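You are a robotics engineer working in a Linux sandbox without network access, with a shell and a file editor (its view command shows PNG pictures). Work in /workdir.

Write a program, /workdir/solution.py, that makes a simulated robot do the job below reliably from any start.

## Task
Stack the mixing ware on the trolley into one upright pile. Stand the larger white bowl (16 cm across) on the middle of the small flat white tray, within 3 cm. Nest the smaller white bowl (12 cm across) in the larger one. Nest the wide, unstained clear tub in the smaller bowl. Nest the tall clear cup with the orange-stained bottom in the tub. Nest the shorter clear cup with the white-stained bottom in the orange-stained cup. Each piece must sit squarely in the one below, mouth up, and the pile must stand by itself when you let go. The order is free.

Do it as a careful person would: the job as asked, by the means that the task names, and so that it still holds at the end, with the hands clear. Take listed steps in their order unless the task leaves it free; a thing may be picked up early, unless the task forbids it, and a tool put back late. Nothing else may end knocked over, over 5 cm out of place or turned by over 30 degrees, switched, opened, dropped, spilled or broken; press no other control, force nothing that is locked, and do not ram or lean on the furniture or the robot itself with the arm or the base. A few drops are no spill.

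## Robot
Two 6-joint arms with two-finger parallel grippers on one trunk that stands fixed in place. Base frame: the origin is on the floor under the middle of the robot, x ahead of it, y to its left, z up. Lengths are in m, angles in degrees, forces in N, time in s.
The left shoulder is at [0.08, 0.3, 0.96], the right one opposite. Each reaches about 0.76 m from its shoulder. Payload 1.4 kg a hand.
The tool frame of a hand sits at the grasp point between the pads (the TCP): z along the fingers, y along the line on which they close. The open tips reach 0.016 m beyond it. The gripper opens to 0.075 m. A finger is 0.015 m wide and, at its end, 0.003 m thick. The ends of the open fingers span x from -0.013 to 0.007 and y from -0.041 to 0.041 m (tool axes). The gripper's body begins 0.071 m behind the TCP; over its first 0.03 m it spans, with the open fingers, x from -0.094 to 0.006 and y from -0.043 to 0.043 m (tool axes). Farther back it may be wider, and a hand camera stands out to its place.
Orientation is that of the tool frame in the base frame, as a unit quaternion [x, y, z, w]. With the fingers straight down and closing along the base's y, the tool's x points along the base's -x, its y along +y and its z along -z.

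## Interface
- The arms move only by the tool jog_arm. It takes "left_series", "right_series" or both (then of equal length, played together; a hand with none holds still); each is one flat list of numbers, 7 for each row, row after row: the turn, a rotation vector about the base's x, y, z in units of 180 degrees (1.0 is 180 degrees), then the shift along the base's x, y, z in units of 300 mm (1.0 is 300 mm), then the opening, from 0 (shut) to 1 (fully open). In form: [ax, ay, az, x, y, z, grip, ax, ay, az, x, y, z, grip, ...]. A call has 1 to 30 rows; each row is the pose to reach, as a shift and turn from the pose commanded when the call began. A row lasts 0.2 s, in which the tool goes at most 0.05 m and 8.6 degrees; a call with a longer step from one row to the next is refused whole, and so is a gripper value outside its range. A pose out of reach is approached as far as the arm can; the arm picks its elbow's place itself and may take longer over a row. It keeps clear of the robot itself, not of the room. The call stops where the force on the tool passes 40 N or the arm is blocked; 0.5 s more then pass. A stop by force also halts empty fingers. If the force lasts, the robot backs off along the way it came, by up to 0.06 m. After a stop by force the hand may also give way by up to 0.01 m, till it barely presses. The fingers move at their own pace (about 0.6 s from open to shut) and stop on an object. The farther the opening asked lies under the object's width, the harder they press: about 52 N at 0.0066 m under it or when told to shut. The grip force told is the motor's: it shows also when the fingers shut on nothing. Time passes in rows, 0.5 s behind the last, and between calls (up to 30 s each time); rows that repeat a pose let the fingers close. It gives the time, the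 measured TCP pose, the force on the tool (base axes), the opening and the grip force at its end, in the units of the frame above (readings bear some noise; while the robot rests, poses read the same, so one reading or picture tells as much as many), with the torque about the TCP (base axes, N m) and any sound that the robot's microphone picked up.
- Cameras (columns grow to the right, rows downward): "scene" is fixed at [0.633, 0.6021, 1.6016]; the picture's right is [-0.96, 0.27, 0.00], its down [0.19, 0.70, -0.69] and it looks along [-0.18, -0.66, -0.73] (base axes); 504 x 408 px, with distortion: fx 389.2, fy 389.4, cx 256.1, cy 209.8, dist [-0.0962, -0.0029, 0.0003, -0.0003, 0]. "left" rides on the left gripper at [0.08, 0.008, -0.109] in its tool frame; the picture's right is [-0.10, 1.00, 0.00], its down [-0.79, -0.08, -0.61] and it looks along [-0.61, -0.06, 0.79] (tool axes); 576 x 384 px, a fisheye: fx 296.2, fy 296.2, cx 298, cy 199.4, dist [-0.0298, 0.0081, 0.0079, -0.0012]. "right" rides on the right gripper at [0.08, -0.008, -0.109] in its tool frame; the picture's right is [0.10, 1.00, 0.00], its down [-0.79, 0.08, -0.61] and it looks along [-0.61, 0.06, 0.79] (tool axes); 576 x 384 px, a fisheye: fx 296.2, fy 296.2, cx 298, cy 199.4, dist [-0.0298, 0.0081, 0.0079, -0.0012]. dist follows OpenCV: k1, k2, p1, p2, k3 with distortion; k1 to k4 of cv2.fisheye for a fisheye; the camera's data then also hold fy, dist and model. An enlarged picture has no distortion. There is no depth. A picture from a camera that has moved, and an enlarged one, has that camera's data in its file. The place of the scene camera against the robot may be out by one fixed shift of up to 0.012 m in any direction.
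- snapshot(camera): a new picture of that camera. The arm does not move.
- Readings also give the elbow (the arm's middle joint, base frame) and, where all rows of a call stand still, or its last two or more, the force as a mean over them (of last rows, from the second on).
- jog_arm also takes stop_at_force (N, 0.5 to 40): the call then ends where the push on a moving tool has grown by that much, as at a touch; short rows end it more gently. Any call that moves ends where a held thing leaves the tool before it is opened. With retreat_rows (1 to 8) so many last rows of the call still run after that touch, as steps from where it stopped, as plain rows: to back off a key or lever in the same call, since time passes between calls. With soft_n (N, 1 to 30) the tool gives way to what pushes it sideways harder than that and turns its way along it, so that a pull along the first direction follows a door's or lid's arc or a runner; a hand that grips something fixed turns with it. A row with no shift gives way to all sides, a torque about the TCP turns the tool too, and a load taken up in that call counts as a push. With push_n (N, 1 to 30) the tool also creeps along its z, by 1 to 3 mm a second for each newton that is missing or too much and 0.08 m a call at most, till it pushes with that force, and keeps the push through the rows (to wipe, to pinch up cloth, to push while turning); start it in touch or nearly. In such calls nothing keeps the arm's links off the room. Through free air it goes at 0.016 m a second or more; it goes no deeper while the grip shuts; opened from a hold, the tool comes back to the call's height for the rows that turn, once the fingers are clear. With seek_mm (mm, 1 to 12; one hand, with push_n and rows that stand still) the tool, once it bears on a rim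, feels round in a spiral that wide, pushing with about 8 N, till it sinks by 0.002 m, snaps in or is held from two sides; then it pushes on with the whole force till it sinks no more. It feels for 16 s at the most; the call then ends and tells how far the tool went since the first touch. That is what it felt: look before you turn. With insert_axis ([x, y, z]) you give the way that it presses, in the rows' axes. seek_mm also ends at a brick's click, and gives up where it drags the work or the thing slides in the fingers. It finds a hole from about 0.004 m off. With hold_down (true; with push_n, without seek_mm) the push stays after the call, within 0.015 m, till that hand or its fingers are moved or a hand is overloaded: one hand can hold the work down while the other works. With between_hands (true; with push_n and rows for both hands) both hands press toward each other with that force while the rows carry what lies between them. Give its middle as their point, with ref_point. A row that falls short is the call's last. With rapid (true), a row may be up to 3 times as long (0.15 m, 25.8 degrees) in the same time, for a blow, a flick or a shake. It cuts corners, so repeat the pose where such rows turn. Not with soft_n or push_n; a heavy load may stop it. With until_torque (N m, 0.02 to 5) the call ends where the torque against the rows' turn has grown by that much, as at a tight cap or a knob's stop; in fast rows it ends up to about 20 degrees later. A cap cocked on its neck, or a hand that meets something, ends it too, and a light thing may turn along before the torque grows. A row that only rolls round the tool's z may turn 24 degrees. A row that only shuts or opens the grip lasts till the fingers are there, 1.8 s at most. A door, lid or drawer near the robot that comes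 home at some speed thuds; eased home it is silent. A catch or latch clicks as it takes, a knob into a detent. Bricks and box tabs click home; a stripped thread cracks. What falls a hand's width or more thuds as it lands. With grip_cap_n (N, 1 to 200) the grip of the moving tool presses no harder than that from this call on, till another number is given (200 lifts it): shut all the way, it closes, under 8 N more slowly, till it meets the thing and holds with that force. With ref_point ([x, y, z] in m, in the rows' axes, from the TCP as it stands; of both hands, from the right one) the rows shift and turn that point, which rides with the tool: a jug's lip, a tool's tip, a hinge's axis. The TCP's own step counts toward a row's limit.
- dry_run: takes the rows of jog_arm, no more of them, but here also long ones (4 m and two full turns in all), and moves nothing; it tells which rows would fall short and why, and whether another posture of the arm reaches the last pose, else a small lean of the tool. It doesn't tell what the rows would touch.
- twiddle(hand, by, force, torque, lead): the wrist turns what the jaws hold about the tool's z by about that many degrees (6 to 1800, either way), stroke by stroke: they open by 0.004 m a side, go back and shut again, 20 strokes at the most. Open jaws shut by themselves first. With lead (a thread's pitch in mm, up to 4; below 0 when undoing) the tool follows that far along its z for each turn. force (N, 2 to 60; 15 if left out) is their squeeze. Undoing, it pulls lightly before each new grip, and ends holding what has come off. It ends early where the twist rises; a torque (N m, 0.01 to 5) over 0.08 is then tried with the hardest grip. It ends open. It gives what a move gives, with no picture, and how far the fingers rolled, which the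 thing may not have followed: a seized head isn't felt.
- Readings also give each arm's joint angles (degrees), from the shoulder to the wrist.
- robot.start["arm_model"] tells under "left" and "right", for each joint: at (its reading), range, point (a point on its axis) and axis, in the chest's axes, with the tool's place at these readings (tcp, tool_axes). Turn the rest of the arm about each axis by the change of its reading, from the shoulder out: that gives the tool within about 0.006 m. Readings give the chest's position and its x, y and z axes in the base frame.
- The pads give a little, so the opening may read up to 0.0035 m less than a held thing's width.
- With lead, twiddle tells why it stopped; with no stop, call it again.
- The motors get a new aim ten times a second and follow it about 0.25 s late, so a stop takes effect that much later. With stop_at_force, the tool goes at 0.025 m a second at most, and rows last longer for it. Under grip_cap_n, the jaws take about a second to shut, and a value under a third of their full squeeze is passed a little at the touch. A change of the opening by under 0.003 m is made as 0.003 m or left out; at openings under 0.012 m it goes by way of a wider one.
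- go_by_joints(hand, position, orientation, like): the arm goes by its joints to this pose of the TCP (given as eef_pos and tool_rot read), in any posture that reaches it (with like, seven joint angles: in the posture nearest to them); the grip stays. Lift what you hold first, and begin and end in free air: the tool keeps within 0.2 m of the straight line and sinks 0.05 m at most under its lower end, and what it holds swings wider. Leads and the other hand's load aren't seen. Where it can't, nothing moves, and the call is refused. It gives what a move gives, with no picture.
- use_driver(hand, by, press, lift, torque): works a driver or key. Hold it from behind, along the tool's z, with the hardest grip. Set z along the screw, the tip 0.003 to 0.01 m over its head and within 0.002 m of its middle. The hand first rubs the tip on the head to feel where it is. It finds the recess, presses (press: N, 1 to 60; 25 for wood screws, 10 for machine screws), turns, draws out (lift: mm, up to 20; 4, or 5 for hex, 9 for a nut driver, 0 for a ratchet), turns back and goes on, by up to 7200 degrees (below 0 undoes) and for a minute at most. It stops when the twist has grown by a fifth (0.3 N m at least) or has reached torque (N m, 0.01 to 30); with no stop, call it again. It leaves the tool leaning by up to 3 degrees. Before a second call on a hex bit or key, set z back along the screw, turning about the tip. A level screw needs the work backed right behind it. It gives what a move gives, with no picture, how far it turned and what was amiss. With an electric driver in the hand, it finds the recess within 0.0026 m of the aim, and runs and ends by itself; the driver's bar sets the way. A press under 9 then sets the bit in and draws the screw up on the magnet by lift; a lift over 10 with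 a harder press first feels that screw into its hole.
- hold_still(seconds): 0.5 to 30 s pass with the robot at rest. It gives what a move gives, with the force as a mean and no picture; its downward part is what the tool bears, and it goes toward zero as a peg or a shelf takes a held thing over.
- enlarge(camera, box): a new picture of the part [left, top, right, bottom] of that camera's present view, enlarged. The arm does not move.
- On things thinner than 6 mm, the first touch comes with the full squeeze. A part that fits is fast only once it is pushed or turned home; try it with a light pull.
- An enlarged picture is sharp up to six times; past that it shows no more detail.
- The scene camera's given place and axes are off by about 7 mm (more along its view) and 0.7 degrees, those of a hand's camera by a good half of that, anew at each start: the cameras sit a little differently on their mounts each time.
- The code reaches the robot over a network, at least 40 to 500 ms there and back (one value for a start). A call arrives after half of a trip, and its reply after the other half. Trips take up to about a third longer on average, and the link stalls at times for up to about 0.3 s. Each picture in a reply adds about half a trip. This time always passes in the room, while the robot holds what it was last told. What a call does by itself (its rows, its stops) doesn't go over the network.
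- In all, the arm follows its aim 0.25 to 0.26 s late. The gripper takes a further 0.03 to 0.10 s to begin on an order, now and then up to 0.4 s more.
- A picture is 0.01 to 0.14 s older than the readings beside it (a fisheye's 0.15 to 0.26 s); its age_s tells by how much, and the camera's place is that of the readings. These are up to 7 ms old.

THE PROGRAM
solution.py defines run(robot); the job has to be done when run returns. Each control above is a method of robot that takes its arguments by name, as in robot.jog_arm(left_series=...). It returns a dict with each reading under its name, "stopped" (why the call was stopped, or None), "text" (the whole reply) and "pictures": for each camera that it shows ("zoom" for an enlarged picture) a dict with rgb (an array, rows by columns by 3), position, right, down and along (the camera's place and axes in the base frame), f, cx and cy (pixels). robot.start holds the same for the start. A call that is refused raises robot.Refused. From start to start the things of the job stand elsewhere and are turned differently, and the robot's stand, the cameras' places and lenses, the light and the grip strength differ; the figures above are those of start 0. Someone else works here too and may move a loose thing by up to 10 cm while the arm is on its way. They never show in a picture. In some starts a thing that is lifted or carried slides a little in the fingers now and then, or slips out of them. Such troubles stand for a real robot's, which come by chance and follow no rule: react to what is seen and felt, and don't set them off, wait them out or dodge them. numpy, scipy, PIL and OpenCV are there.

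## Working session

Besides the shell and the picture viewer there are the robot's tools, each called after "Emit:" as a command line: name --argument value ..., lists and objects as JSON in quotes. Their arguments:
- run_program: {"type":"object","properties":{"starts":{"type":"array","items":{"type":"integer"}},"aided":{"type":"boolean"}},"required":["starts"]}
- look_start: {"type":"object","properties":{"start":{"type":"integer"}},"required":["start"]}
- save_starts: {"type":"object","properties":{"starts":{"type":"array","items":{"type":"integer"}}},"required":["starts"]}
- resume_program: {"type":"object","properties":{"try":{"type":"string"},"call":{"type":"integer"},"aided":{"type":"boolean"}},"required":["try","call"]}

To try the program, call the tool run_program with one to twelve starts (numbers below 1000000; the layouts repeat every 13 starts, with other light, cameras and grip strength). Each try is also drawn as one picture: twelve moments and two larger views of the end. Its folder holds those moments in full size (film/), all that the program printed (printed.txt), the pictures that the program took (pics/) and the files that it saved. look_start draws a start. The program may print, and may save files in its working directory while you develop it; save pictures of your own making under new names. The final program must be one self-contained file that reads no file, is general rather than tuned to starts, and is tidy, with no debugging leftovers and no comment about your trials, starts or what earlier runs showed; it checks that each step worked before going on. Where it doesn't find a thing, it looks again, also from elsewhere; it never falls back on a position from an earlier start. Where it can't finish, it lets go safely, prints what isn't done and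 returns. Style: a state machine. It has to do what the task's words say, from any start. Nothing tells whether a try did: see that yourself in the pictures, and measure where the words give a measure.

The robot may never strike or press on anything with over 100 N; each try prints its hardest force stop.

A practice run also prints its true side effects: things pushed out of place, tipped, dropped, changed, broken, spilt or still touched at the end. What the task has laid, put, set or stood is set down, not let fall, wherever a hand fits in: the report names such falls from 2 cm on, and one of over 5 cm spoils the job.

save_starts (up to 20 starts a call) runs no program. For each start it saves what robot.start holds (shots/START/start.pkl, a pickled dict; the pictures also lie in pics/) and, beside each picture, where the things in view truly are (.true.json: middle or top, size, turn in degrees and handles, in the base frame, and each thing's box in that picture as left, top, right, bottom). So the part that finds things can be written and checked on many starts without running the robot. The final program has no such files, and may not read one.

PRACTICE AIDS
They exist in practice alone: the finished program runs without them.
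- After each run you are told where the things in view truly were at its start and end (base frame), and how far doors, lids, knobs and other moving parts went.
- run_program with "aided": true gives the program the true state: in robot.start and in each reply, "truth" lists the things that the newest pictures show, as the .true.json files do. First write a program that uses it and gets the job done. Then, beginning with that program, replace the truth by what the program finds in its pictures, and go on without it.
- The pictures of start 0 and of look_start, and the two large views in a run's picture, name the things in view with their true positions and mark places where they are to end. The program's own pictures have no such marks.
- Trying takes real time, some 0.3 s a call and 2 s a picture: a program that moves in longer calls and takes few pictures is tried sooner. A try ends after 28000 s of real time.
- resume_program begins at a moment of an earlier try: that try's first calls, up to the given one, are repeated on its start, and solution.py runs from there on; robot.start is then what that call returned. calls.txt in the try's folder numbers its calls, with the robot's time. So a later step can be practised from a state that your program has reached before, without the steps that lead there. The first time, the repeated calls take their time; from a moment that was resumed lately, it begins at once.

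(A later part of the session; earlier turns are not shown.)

```bash
cd /workdir && ls && ls src src_v2 && cat build.sh && cat mkinj.py && wc -l src/*.py && diff -r src src_v2
```

```text
__pycache__
build.sh
dev.py
hist.py
lg.py
mkinj.py
mont.py
old
ov.py
pics
probe.py
runs
shots
solution.py
solution_v1_12of12.py
solution_v2.py
sq.sh
src
src_before_tidy
src_v1
src_v2
start0
t_fall.py
t_find.py
t_fing.py
t_lag.py
t_lie.py
t_pic.py
t_plan.py
t_reach.py
t_rel.py
t_rim.py
t_sup.py
t_tw.py
t_x.py
t_yaw.py
v
src:
a_geom.py
b_vision.py
c_plan.py
d_rig.py
e_job.py
z_dev.py
z_inj.py

src_v2:
a_geom.py
b_vision.py
c_plan.py
d_rig.py
e_job.py
z_dev.py
z_inj.py
#!/bin/bash
cd /workdir
cat src/a_geom.py src/b_vision.py src/c_plan.py src/d_rig.py src/e_job.py > solution.py
if [ "$1" != final ]; then
  echo "_STATES=[n for n in 'wake survey inspect look_around choose approach grasp lift carry align follow_pile lower release twist recover put_back withdraw verify finish give_up'.split() if hasattr(Job,n)]" >> solution.py
  cat src/z_dev.py src/z_inj.py >> solution.py
fi
python3 -m py_compile solution.py
"""mkinj.py 'layout:level,kind,value;level,kind,value' ... -> src/z_inj.py (dev only; empty without arguments)"""
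from dev import *
tab={}
for a in sys.argv[1:]:
    lay,spec=a.split(':'); lay=int(lay)%13
    c=(.381,.009) if lay==10 else things(json.load(open(f'shots/{lay}/pics/000_scene.true.json'))['things'])['tray']['centre']
    tab[round(c[0]*1e3),round(c[1]*1e3)]=[(int(s.split(',')[0]),s.split(',')[1],float(s.split(',')[2])) for s in spec.split(';')]
open('src/z_inj.py','w').write('' if not tab else '_INJ=%r\n'%tab+'''
def _todo(kind):
    j=_ST['job']
    if 'inj' not in _ST:
        c=_TRUTH['tray']['centre']; _ST['inj']=list(next((v for k,v in _INJ.items() if abs(k[0]-c[0]*1e3)<2.5 and abs(k[1]-c[1]*1e3)<2.5),[]))
    for e in _ST['inj']:
        if e[0]==j.level and e[1]==kind: _ST['inj'].remove(e); _say('## INJECT',e); return e[2]
_play=Rig.play
def _play2(self,courses):
    if _ST['state'] in('lift','carry','lower'):
        f=_todo(_ST['state'])
        if f is not None:
            (arm,poses),=courses.items(); k=max(1,int(round(len(poses)*f)))
            _play(self,{arm:poses[:k]}); arm.opening=0.012; _play(self,{arm:np.array([arm.aim]*2)}); arm.opening=0.0; _play(self,{arm:np.array([arm.aim]*2)})
            raise Setback('injected slip')
    return _play(self,courses)
Rig.play=_play2
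_carry=Job.carry
def _carry2(self):
    f=_todo('shift')
    if f is not None:
        for t in self.pile: t.local=shifted(t.local,(f*.6,f*.8,0))
    return _carry(self)
Job.carry=_carry2
_pp=pinch_poses
def pinch_poses(shape,depth):
    o,s,a=_pp(shape,depth); f=_todo('tilt')
    if f is not None:
        lean=np.degrees(np.linalg.norm(difference(o,s)[1],axis=-1)); a=a+20*(np.abs(lean-f)>1)
    return o,s,a
''')
  232 src/a_geom.py
  290 src/b_vision.py
  169 src/c_plan.py
  239 src/d_rig.py
  502 src/e_job.py
   75 src/z_dev.py
   31 src/z_inj.py
 1538 total
diff -r src/a_geom.py src_v2/a_geom.py
181,186d180
<     def leaning(self):
<         """Poses aslant, every way, with its lowest point on the ground and its middle over the origin."""
<         tilt, way = grid(np.array([12, 24, 36, 48]) * DEG, np.arange(0, 360, 24) * DEG).T[..., None]
<         poses = rigid(turn=tilt * np.hstack([np.cos(way), np.sin(way), 0 * way])) @ rigid(-self.middle)
<         return shifted(poses, -UP * apply(poses, self.hull)[..., 2:].min(1))
< 
diff -r src/d_rig.py src_v2/d_rig.py
194c194
<     def search(self, thing, eye, wide, orientations, height=TABLE_Z, slack=SLACK, enough=LIKELY):
---
>     def search(self, thing, eye, wide, orientations, height=TABLE_Z, slack=SLACK):
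200c200
<         best = (enough, None, thing.local)
---
>         best = (LIKELY, None, thing.local)
210c210
<             if best[0] > max(SURE, enough):
---
>             if best[0] > SURE:
diff -r src/e_job.py src_v2/e_job.py
7c7
< SEAT_PLAY = {BOWL: 0.020, DISH: 0.010, TUB: 0.010, TALL: 0.010, SHORT: 0.012}
---
> SEAT_PLAY = {BOWL: 0.015, DISH: 0.010, TUB: 0.010, TALL: 0.010, SHORT: 0.012}
199,209d198
<     def sight_fallen(self):
<         """Looks for the piece where it may have fallen into the pile and leans.  Tells whether it is there."""
<         piece, before, seat = self.piece, self.piece.local, self.seat()
<         for eye in self.eyes:
<             piece.local = seat
<             view = eye.look_at([self.base], margin=0.08)
<             if self.trolley.search(piece, eye, view, piece.shape.leaning(), seat[2, 3], enough=(SURE + CLEAR) / 2):
<                 return True
<         piece.local = before
<         return False
< 
263,264d251
<         if self.piece in missing and self.piece in self.spots and self.sight_fallen():
<             missing.remove(self.piece)
diff -r src/z_inj.py src_v2/z_inj.py
1,31d0
< _INJ={(416, -5): [(1, 'carry', 0.55)], (458, 14): [(1, 'carry', 0.6)], (480, 0): [(1, 'carry', 0.65)], (360, 69): [(1, 'carry', 0.55)], (463, 95): [(1, 'carry', 0.5)], (494, 16): [(1, 'carry', 0.6)], (444, 74): [(1, 'carry', 0.7)], (486, 8): [(1, 'carry', 0.62)]}
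< 
< def _todo(kind):
<     j=_ST['job']
<     if 'inj' not in _ST:
<         c=_TRUTH['tray']['centre']; _ST['inj']=list(next((v for k,v in _INJ.items() if abs(k[0]-c[0]*1e3)<2.5 and abs(k[1]-c[1]*1e3)<2.5),[]))
<     for e in _ST['inj']:
<         if e[0]==j.level and e[1]==kind: _ST['inj'].remove(e); _say('## INJECT',e); return e[2]
< _play=Rig.play
< def _play2(self,courses):
<     if _ST['state'] in('lift','carry','lower'):
<         f=_todo(_ST['state'])
<         if f is not None:
<             (arm,poses),=courses.items(); k=max(1,int(round(len(poses)*f)))
<             _play(self,{arm:poses[:k]}); arm.opening=0.012; _play(self,{arm:np.array([arm.aim]*2)}); arm.opening=0.0; _play(self,{arm:np.array([arm.aim]*2)})
<             raise Setback('injected slip')
<     return _play(self,courses)
< Rig.play=_play2
< _carry=Job.carry
< def _carry2(self):
<     f=_todo('shift')
<     if f is not None:
<         for t in self.pile: t.local=shifted(t.local,(f*.6,f*.8,0))
<     return _carry(self)
< Job.carry=_carry2
< _pp=pinch_poses
< def pinch_poses(shape,depth):
<     o,s,a=_pp(shape,depth); f=_todo('tilt')
<     if f is not None:
<         lean=np.degrees(np.linalg.norm(difference(o,s)[1],axis=-1)); a=a+20*(np.abs(lean-f)>1)
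<     return o,s,a
```

```bash
cd /workdir && cp solution_v2.py solution.py && md5sum solution.py && cat src/e_job.py
```

```text
28a6c3ec444790bb31cc81237d7793ef  solution.py
# ----------------------------------------------------------------- the job

# For each piece: how deep it is pinched, how far its foot rests above the foot
# of the thing below, and how far off that thing's middle it may sit.
PINCH_DEPTH = {BOWL: 0.022, DISH: 0.019, TUB: 0.022, TALL: 0.022, SHORT: 0.013}
SEAT_HEIGHT = {BOWL: 0.012, DISH: 0.004, TUB: 0.0225, TALL: 0.0035, SHORT: 0.020}
SEAT_PLAY = {BOWL: 0.020, DISH: 0.010, TUB: 0.010, TALL: 0.010, SHORT: 0.012}
SEAT_LEAN = 6 * DEG
TRAY_PLAY = 0.03
CUP_CATCH = 0.022   # how far above its seat the shorter cup may catch in the taller one
TWIST_LIFT = 0.065  # how far it is then drawn out, so that it turns clear of that cup
TURNS = rigid(turn=UP * np.arange(0, 360, 10)[:, None] * DEG)
STAND_OFF = 0.045
HOVER = 0.025
EMPTY_GRIP = 0.0006
MOST_SETBACKS = 7


def top_of(thing):
    return thing.place[2] + (SEAT_HEIGHT[BOWL] if thing.shape is TRAY else thing.shape.height)


def seat_of(piece, base):
    """Where a piece belongs on the thing below."""
    return rigid(apply(base.pose, UP[None] * SEAT_HEIGHT[piece.shape])[0])


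def sits_squarely(piece, base):
    off = piece.place - seat_of(piece, base)[:3, 3]
    return (np.hypot(*off[:2]) < SEAT_PLAY[piece.shape] and lean_of(piece.pose) < SEAT_LEAN
            and -0.008 < off[2] < 0.008 + CUP_CATCH * (piece.shape is SHORT))


class Job:
    """The state machine.  Each state does one step, checks it and returns the next state.

    After wake and survey, each piece goes through
        inspect, choose, approach, grasp, lift, carry, align, lower, release, withdraw, verify.
    Side ways are look_around (a thing is not seen), follow_pile (the pile has moved) and twist (a cup has caught).
    A step that fails raises Setback, which leads through recover (and put_back) to withdraw.
    The last state is finish or give_up.
    """

    def __init__(self, robot):
        self.rig = Rig(robot)
        self.trolley = Trolley(self.rig)
        self.order = [self.trolley.things[shape] for shape in (TRAY, *WARE)]
        self.level = 0          # how many pieces are in the pile
        self.setbacks = []      # what has gone wrong with the present piece
        self.shunned = []       # the pinches with which it went wrong
        self.spots = {}         # where on the trolley each piece was taken from
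        self.arm = None         # the arm that handles it
        self.pinch = None       # the open tool at its rim, in its frame
        self.grip = None        # the shut tool, likewise
        self.turn = None        # how it is turned on the pile
        self.twists = 0
        self.at_rim = self.handled = self.released = False

    def run(self):
        state = self.wake
        while state:
            try:
                state = state()
            except (Setback, self.rig.robot.Refused) as setback:
                self.setbacks.append(str(setback))
                state = self.recover if len(self.setbacks) < MOST_SETBACKS + 4 else self.give_up

    # -- what the states share

    @property
    def piece(self):
        return self.order[self.level + 1]

    @property
    def base(self):
        return self.order[self.level]

    @property
    def pile(self):
        return self.order[:self.level + 1]

    @property
    def idle(self):
        return next(arm for arm in self.rig.arms if arm is not self.arm)

    @property
    def eyes(self):
        return [self.rig.scene] + [arm.eye for arm in self.rig.arms if arm.is_home()]

    def seat(self):
        return seat_of(self.piece, self.base)

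    def is_on_pile(self):
        return np.hypot(*(self.piece.place - self.base.place)[:2]) < 0.06

    def hover_height(self):
        """How far above its seat the piece is clear of the pile."""
        return max(top_of(thing) for thing in self.pile) - self.seat()[2, 3] + HOVER

    def lift_height(self):
        """How far the piece has to rise straight up to be free."""
        return self.hover_height() + self.seat()[2, 3] - self.piece.place[2] if self.is_on_pile() else 0.03

    def lowest_height(self):
        """How near to its seat the fingers can bring the piece: none fits between the two cups."""
        if self.piece.shape is not SHORT:
            return 0.0
        tip = apply(self.over_seat(0), np.insert(PAD_OUTLINE, 1, 0, axis=1))[:, 2].min()
        return max(CUP_CATCH + 0.003, top_of(self.base) + 0.002 - tip)

    def stand_off(self, distance):
        """The tool's pose, that far out from the pinch along the piece's wall."""
        pose = self.piece.pose @ self.pinch
        return shifted(pose, distance * wall_up(self.piece, pose[:3, 3]))

    def over_seat(self, height):
        """The tool's pose that holds the piece upright, that far above its seat."""
        return shifted(self.seat() @ self.turn @ inverse(self.piece.local), UP * height)

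    def pose_cost(self, arm, poses, touched):
        strain, gap = judge(arm, poses, self.trolley.posts([self.piece, *touched]), posts_of(touched))
        return (strain + crowding(gap)) / 2

    def placing_cost(self, arm, poses, spare=-0.005):
        """The cost of tool poses that seat the piece, with that much height to spare above the pile."""
        heights = (0, self.hover_height() - 0.015, self.hover_height() + spare)
        cost = sum(self.pose_cost(arm, shifted(poses, UP * height), self.pile) for height in heights)
        _, centres, radii = arm_balls(arm, poses)
        hidden = behind_balls(self.rig.scene.frame.place, apply(self.seat(), self.piece.shape.hull), centres, radii)
        return cost + 4 * hidden.mean(-1)

    def travel(self, arm, goal, insist=False):
        """Takes a tool, and the piece if it holds it, to a pose along a clear way."""
        held = self.level < len(WARE) and self.piece.parent is arm.tool
        load = apply(self.piece.local, self.piece.shape.hull) if held else None
        corners, clear = find_route(arm, goal, self.trolley.posts([self.piece] if held else []), load)
        if not (clear or insist):
            raise Setback("there is no clear way")
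        self.rig.follow(arm, corners, 0.03 if held else 0.045)

    def sight_rim(self, shift, turn):
        """Corrects the tool by its own camera, and makes sure that the piece is before it."""
        view = self.trolley.sight_hand(self.arm, shift, turn)
        Fit([(view, self.piece)], [Doubt(self.arm.tool, 0.003, 0.3 * DEG)]).solve()
        if support(view, self.piece) < FAINT:
            raise Setback(f"the {self.piece.shape.name} is not where it was")

    def check_grip(self):
        if self.arm.width < EMPTY_GRIP:
            raise Setback(f"the {self.piece.shape.name} is not in the fingers")

    def let_go(self):
        self.piece.hang_on(None)
        self.rig.set_opening(self.arm, 0.017 if self.piece.shape is DISH else 0.028)

    def sight_load(self, wide):
        """Measures how the piece sits in the fingers."""
        piece = self.piece
        self.check_grip()
        view = self.arm.eye.look()
        best = (0, piece.local)
        for shift, turn in [(0.001, 1.5 * DEG), (0.003, 6 * DEG), (0.006, 12 * DEG)][wide:]:
            piece.local = best[1]
            Fit([(view, piece)], [Doubt(piece, shift, turn, self.pinch[:3, 3])]).solve()
            best = max(best, (support(view, piece) - 0.2 * turn, piece.local), key=lambda entry: entry[0])
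            if best[0] > LIKELY:
                break
        piece.local = best[1]
        if best[0] < 0.8 * FAINT:
            raise Setback(f"the {piece.shape.name} has turned in the fingers")

    def sight_tool(self, views, shift, turn):
        """Corrects the tool by where other cameras see the piece that it holds."""
        fit = Fit([(view, self.piece) for view in views], [Doubt(self.arm.tool, shift, turn)]).solve()
        if max(support(view, self.piece) for view in views) < 0.8 * FAINT:
            fit.undo()

    def sight_seat(self, eyes):
        """Looks for the piece in its seat.  Gives the eye that sees it there, or None."""
        if self.piece.shape is SHORT:
            return next((eye for eye in eyes if self.sight_inner_rim(eye)), None)
        return self.trolley.confirm(self.piece, eyes, self.seat(), FAINT if self.released else LIKELY, 0.004, 4 * DEG)

    def sight_inner_rim(self, eye):
        """Inside the taller cup only the rim of the shorter one shows clearly: tries it at every height."""
        outer = Frame(shape=TALL)
        _, view = self.trolley.measure(outer, eye, self.base.pose, 0.003, 2 * DEG)
        rims = [Frame(rigid(UP * height), outer, SHORT_RIM) for height in np.arange(0.016, 0.05, 0.004)]
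        for rim in rims:
            Fit([(view, rim)], [Doubt(rim, (0.001, 0.001, 0.0015), 0)]).polish((3, 2, 2))
        score, local = max(((support(view, rim), rim.local) for rim in rims), key=lambda entry: entry[0])
        if score < (FAINT + LIKELY) / 2:
            return False
        self.trolley.stand(outer, eye, self.base.place[2], level=False)
        self.base.local = outer.local
        self.piece.local = shifted(self.piece.local, (outer.pose @ local)[:3, 3] - self.piece.place)
        return True

    def sight_fallen(self):
        """Looks for the piece where it may have fallen into the pile and leans.  Tells whether it is there."""
        piece, before, seat = self.piece, self.piece.local, self.seat()
        for eye in self.eyes:
            piece.local = seat
            view = eye.look_at([self.base], margin=0.08)
            if self.trolley.search(piece, eye, view, piece.shape.leaning(), seat[2, 3], enough=(SURE + CLEAR) / 2):
                return True
        piece.local = before
        return False

    def track_pile(self):
        """Finds the top of the pile, and which of the things under it have moved along.  Tells whether it did."""
        base, before = self.base, self.base.place
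        heights = [before[2], TABLE_Z] if self.level else [TABLE_Z]
        if not any(self.trolley.locate(base, self.eyes, height) for height in heights):
            return False
        shift = (base.place - before) * (1, 1, 0)
        for thing in self.pile[:-1]:
            if np.linalg.norm(shift) < 0.006 or not self.trolley.confirm(thing, self.eyes[:1], thing.pose):
                thing.local = shifted(thing.local, shift)
        return True

    def is_pile_sound(self):
        return self.level == 0 or sits_squarely(self.base, self.pile[-2])

    def look_at_pile(self):
        return [eye.look_at([self.piece, self.base]) for eye in (self.rig.scene, self.idle.eye)]

    # -- the states

    def wake(self):
        """Finds the hands' cameras by the fingers that they show, and raises both hands out of the way."""
        courses = {}
        for arm in self.rig.arms:
            camera = arm.eye.frame
            Fit([(arm.eye.first, Frame(parent=arm.tool, shape=FINGERS))], [Doubt(camera, 0.003, 0.3 * DEG)]).solve()
            arm.opening = 0.036
            mount = rigid(camera.local[:3, 3])
            raised = shifted(arm.read @ mount, (0, -0.012 * arm.side, 0.035))
            tilted = advanced(raised, UP * 0.125, np.array([0, -42 * DEG, 0]))
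            course = np.vstack([between(arm.read @ mount, raised, [0.5, 1]),
                                between(raised, tilted, np.arange(1, 8) / 7)]) @ inverse(mount)
            courses[arm] = np.vstack([course, between(course[-1], arm.home, np.minimum(np.arange(1, 12) / 10, 1))])
        self.rig.play(courses)
        return self.survey

    def survey(self):
        """Finds the things on the trolley, and the hands against them."""
        self.trolley.survey()
        for arm in self.rig.arms:
            self.trolley.sight_hand(arm, 0.012, 3 * DEG)
        return self.inspect

    def inspect(self):
        """Makes sure of the pile, and finds everything that is still loose."""
        if len(self.setbacks) >= MOST_SETBACKS:
            return self.give_up
        if self.level and self.setbacks and self.track_pile() and not self.is_pile_sound():
            self.level -= 1
            return self.inspect
        needed = [self.piece] + ([self.base] if self.level == 0 else [])
        missing = [thing for thing in self.trolley.things.values()
                   if (thing in needed or thing not in self.pile) and not self.trolley.locate(thing, self.eyes)]
        if self.piece in missing and self.piece in self.spots and self.sight_fallen():
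            missing.remove(self.piece)
        if any(thing in needed or thing not in self.rig.known for thing in missing):
            return self.look_around(missing, needed)
        return self.choose

    def look_around(self, missing, needed):
        """Looks for missing things with each hand's camera from over the trolley."""
        for arm in self.rig.arms:
            if missing:
                self.travel(arm, arm.lookout)
                self.trolley.sight_hand(arm, 0.006, 1.5 * DEG)
                missing = [thing for thing in missing if not self.trolley.locate(thing, [arm.eye])]
                self.travel(arm, arm.home, insist=True)
        for thing in needed:
            if thing in missing:
                self.setbacks += [f"the {thing.shape.name} is nowhere to be seen"] * 3
                return self.inspect
        return self.choose

    def choose(self):
        """Picks the arm and the pinch with which the piece is best taken and set down."""
        piece = self.piece
        opened, shut, awkward = pinch_poses(piece.shape, PINCH_DEPTH[piece.shape])
        pinches, grips = TURNS[:, None] @ opened, TURNS[:, None] @ shut
        poses = piece.pose @ pinches
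        back = TURNS[:, :3, :3] @ wall_up(Frame(shape=piece.shape), UP + (1, 0, 0)) @ piece.pose[:3, :3].T
        touched = [piece, *self.pile] if self.is_on_pile() else [piece]
        if self.level and self.is_on_pile():
            awkward = awkward + crowding(gap_to_wall(self.base, apply(poses, FINGER_BACKS)), least=0.001)
        options = []
        for arm in self.rig.arms:
            cost = awkward + self.placing_cost(arm, self.seat() @ grips, spare=0.02).min(0)
            for way in (0 * UP, STAND_OFF * back[:, None], self.lift_height() * UP):
                cost = cost + self.pose_cost(arm, shifted(poses, way), touched)
            for other, pinch in self.shunned:
                unlike = np.linalg.norm(difference(pinch, pinches)[1], axis=-1)
                cost = cost + (other is arm) * np.exp(-(unlike / 0.6) ** 2)
            best = np.unravel_index(cost.argmin(), cost.shape)
            options.append((cost[best], arm, pinches[best], grips[best]))
        cost, self.arm, self.pinch, self.grip = min(options, key=lambda option: option[0])
        if cost > BARRED / 2:
            raise Setback(f"no hand can take the {piece.shape.name}")
        return self.approach

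    def approach(self):
        """Brings the open fingers over the piece's rim, and makes sure that it is still there."""
        arm = self.arm
        arm.opening = 0.02 if self.piece.shape is DISH and self.is_on_pile() else 0.036
        self.travel(arm, self.stand_off(STAND_OFF))
        self.sight_rim(0.009, 1.7 * DEG)
        self.rig.settle(arm, self.stand_off(0.035), 0.003)
        return self.grasp

    def grasp(self):
        """Sinks the fingers astride the rim and shuts them on it."""
        rig, arm, piece = self.rig, self.arm, self.piece
        self.at_rim = True
        rig.nudge(arm, self.stand_off(0.004))
        self.sight_rim(0.003, 0.7 * DEG)
        if rig.settle(arm, self.stand_off(0), 0.0018) > 0.009:
            raise Setback(f"the fingers do not get over the rim of the {piece.shape.name}")
        rig.set_opening(arm, 0.0)
        self.check_grip()
        if piece not in self.spots or not self.is_on_pile():
            self.spots[piece] = rigid((*piece.middle[:2], TABLE_Z))
        piece.local = piece.pose @ self.pinch @ inverse(self.grip)
        piece.hang_on(arm.tool)
        self.handled = True
        return self.lift

    def lift(self):
        """Raises the piece a little, and makes sure that it has come along."""
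        self.rig.settle(self.arm, shifted(self.arm.tool.pose, UP * self.lift_height()), 0.012)
        self.sight_load(wide=True)
        self.sight_tool([self.rig.scene.look_at([self.piece])], 0.005, 1 * DEG)
        return self.carry

    def carry(self):
        """Takes the piece over the pile, turned as suits the arm best."""
        arm = self.arm
        poses = self.seat() @ TURNS @ inverse(self.piece.local)
        cost = self.placing_cost(arm, poses) + 0.3 * np.linalg.norm(difference(arm.tool.pose, poses)[1], axis=-1) ** 2
        if cost.min() > BARRED / 2:
            raise Setback(f"the {self.piece.shape.name} cannot be set down as it is held")
        self.turn = TURNS[cost.argmin()]
        self.travel(arm, self.over_seat(self.hover_height()))
        return self.align

    def align(self):
        """Makes sure that the pile is still there, and brings the piece upright over its middle."""
        base, height = self.base, self.hover_height()
        self.sight_load(wide=True)
        views = self.look_at_pile()
        Fit([(views[1], thing) for thing in self.pile], [Doubt(self.idle.tool, 0.002, 0.4 * DEG)]).solve()
        self.sight_tool(views, 0.008, 2 * DEG)
        if max(support(view, base) for view in views) < FAINT:
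            return self.follow_pile
        if lean_of(self.piece.pose) > 12 * DEG:
            self.setbacks.append(f"the {self.piece.shape.name} slid in the fingers")
            return self.carry if len(self.setbacks) < MOST_SETBACKS else self.put_back
        self.rig.settle(self.arm, self.over_seat(height - 0.012), 0.002)
        return self.lower

    def follow_pile(self):
        """The pile is not under the piece: finds where it has gone."""
        self.setbacks.append(f"the {self.base.shape.name} is not where it was")
        if len(self.setbacks) < MOST_SETBACKS and self.track_pile() and self.is_pile_sound():
            return self.carry
        return self.put_back

    def lower(self):
        """Sinks the piece towards its seat by one step, after measuring it."""
        rig, arm = self.rig, self.arm
        self.sight_load(wide=False)
        self.sight_tool(self.look_at_pile(), 0.002, 0.7 * DEG)
        lowest = self.lowest_height()
        left = self.piece.place[2] - self.seat()[2, 3] - lowest
        if left > 0.025:
            rig.nudge(arm, self.over_seat(lowest + max(0.012, left - 0.05)))
            if self.piece.place[2] - self.seat()[2, 3] - lowest > left - 0.002:
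                self.setbacks.append(f"the {self.piece.shape.name} does not go down")
            return self.lower if len(self.setbacks) < MOST_SETBACKS else self.put_back
        rig.settle(arm, self.over_seat(lowest), 0.0018)
        self.check_grip()
        return self.release

    def release(self):
        """Opens the fingers, and sees whether the last cup has slid home."""
        self.let_go()
        self.released = True
        if self.piece.shape is SHORT and self.twists < 2 and self.sight_seat(self.eyes):
            if self.piece.place[2] - self.seat()[2, 3] > 0.7 * CUP_CATCH:
                return self.twist
        return self.withdraw

    def twist(self):
        """The cup has caught above its seat: draws it up and turns it a little, so that it can slide home."""
        rig, arm = self.rig, self.arm
        self.twists += 1
        rig.set_opening(arm, 0.0)
        if arm.width < EMPTY_GRIP:
            self.let_go()
            return self.withdraw
        self.piece.hang_on(arm.tool)
        rig.settle(arm, shifted(arm.tool.pose, UP * TWIST_LIFT), 0.012)
        height = self.piece.place[2] - self.seat()[2, 3]
        turns = rigid(turn=UP * (yaw_of(self.piece.pose) + np.array([[17], [-17]]) * DEG))
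        self.turn = turns[self.placing_cost(arm, self.seat() @ turns @ inverse(self.piece.local)).argmin()]
        rig.settle(arm, self.over_seat(height), 0.003)
        return self.lower

    def withdraw(self):
        """Draws the fingers off the rim and takes both hands out of the way."""
        if self.at_rim:
            self.at_rim = False
            arm = self.arm
            self.rig.nudge(arm, shifted(arm.tool.pose, (STAND_OFF + 0.005) * wall_up(self.piece, arm.tool.place)))
        for arm in self.rig.arms:
            if not arm.is_home():
                self.travel(arm, arm.home, insist=True)
                self.trolley.sight_hand(arm, 0.008, 2 * DEG)
        if not self.rig.known:
            return self.survey
        if self.level == len(WARE):
            return self.finish
        return self.verify if self.handled else self.inspect

    def verify(self):
        """Goes up a level if the piece sits in its seat.  A bowl that fell on the tray is set down anew."""
        piece, seat = self.piece, self.seat()
        eye = self.is_on_pile() and self.sight_seat(self.eyes)
        if eye and sits_squarely(piece, self.base) and (self.released or piece.shape is not BOWL):
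            if piece.shape is not SHORT:
                self.trolley.stand(piece, eye, seat[2, 3], level=False)
            self.level += 1
            self.setbacks, self.shunned = [], []
        elif self.released:
            self.setbacks.append(f"the {piece.shape.name} did not sit squarely")
        self.handled = self.released = False
        return self.finish if self.level == len(WARE) else self.inspect

    def recover(self):
        """Gets the hand free after a step has failed."""
        if self.arm:
            self.shunned.append((self.arm, self.pinch))
        if self.at_rim and self.piece.parent and self.arm.width > EMPTY_GRIP:
            return self.put_back
        if self.at_rim:
            self.let_go()
        return self.withdraw

    def put_back(self):
        """Stands the piece on the trolley where it was taken."""
        rig, arm = self.rig, self.arm
        with suppress(Setback):
            self.sight_load(wide=True)
        if self.is_on_pile():
            rig.nudge(arm, shifted(arm.tool.pose, UP * max(self.lift_height(), 0)))
        poses = self.spots[self.piece] @ TURNS @ inverse(self.piece.local)
        cost = self.pose_cost(arm, poses, []) + 0.3 * np.linalg.norm(difference(arm.tool.pose, poses)[1], axis=-1) ** 2
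        self.travel(arm, shifted(poses[cost.argmin()], UP * 0.03), insist=True)
        self.sight_tool([rig.scene.look_at([self.piece])], 0.006, 1.5 * DEG)
        with suppress(Setback):
            rig.settle(arm, poses[cost.argmin()], 0.003)
        self.let_go()
        return self.withdraw

    def finish(self):
        """Measures the finished pile once more, and tells how it stands."""
        for thing in self.order[:-1]:
            height = thing.place[2]
            eye = self.trolley.confirm(thing, self.eyes, thing.pose, FAINT)
            if not eye:
                print(f"Not confirmed: the {thing.shape.name} is not to be seen in its place.")
                return None
            self.trolley.stand(thing, eye, height, level=thing.shape in (TRAY, BOWL))
        tray, *pieces = self.order
        askew = [piece for base, piece in zip(pieces, pieces[1:]) if not sits_squarely(piece, base)]
        for piece in askew:
            print(f"Not done: the {piece.shape.name} does not sit squarely.")
        off = np.hypot(*(pieces[0].place - tray.place)[:2])
        verdict = "Done" if off < TRAY_PLAY and not askew else "Not done"
        print(f"{verdict}: the pile stands {100 * off:.1f} cm from the middle of the tray.")
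        return None

    def give_up(self):
        """Lets go, and tells what is not done."""
        if self.at_rim:
            with suppress(Setback, self.rig.robot.Refused):
                self.let_go()
                self.withdraw()
        print(f"Stopped: {self.setbacks[-1]}.")
        for below, shape in list(zip((TRAY, *WARE), WARE))[self.level:]:
            print(f"Not done: the {shape.name} does not sit in its place on the {below.name}.")
        return None


def run(robot):
    Job(robot).run()
```

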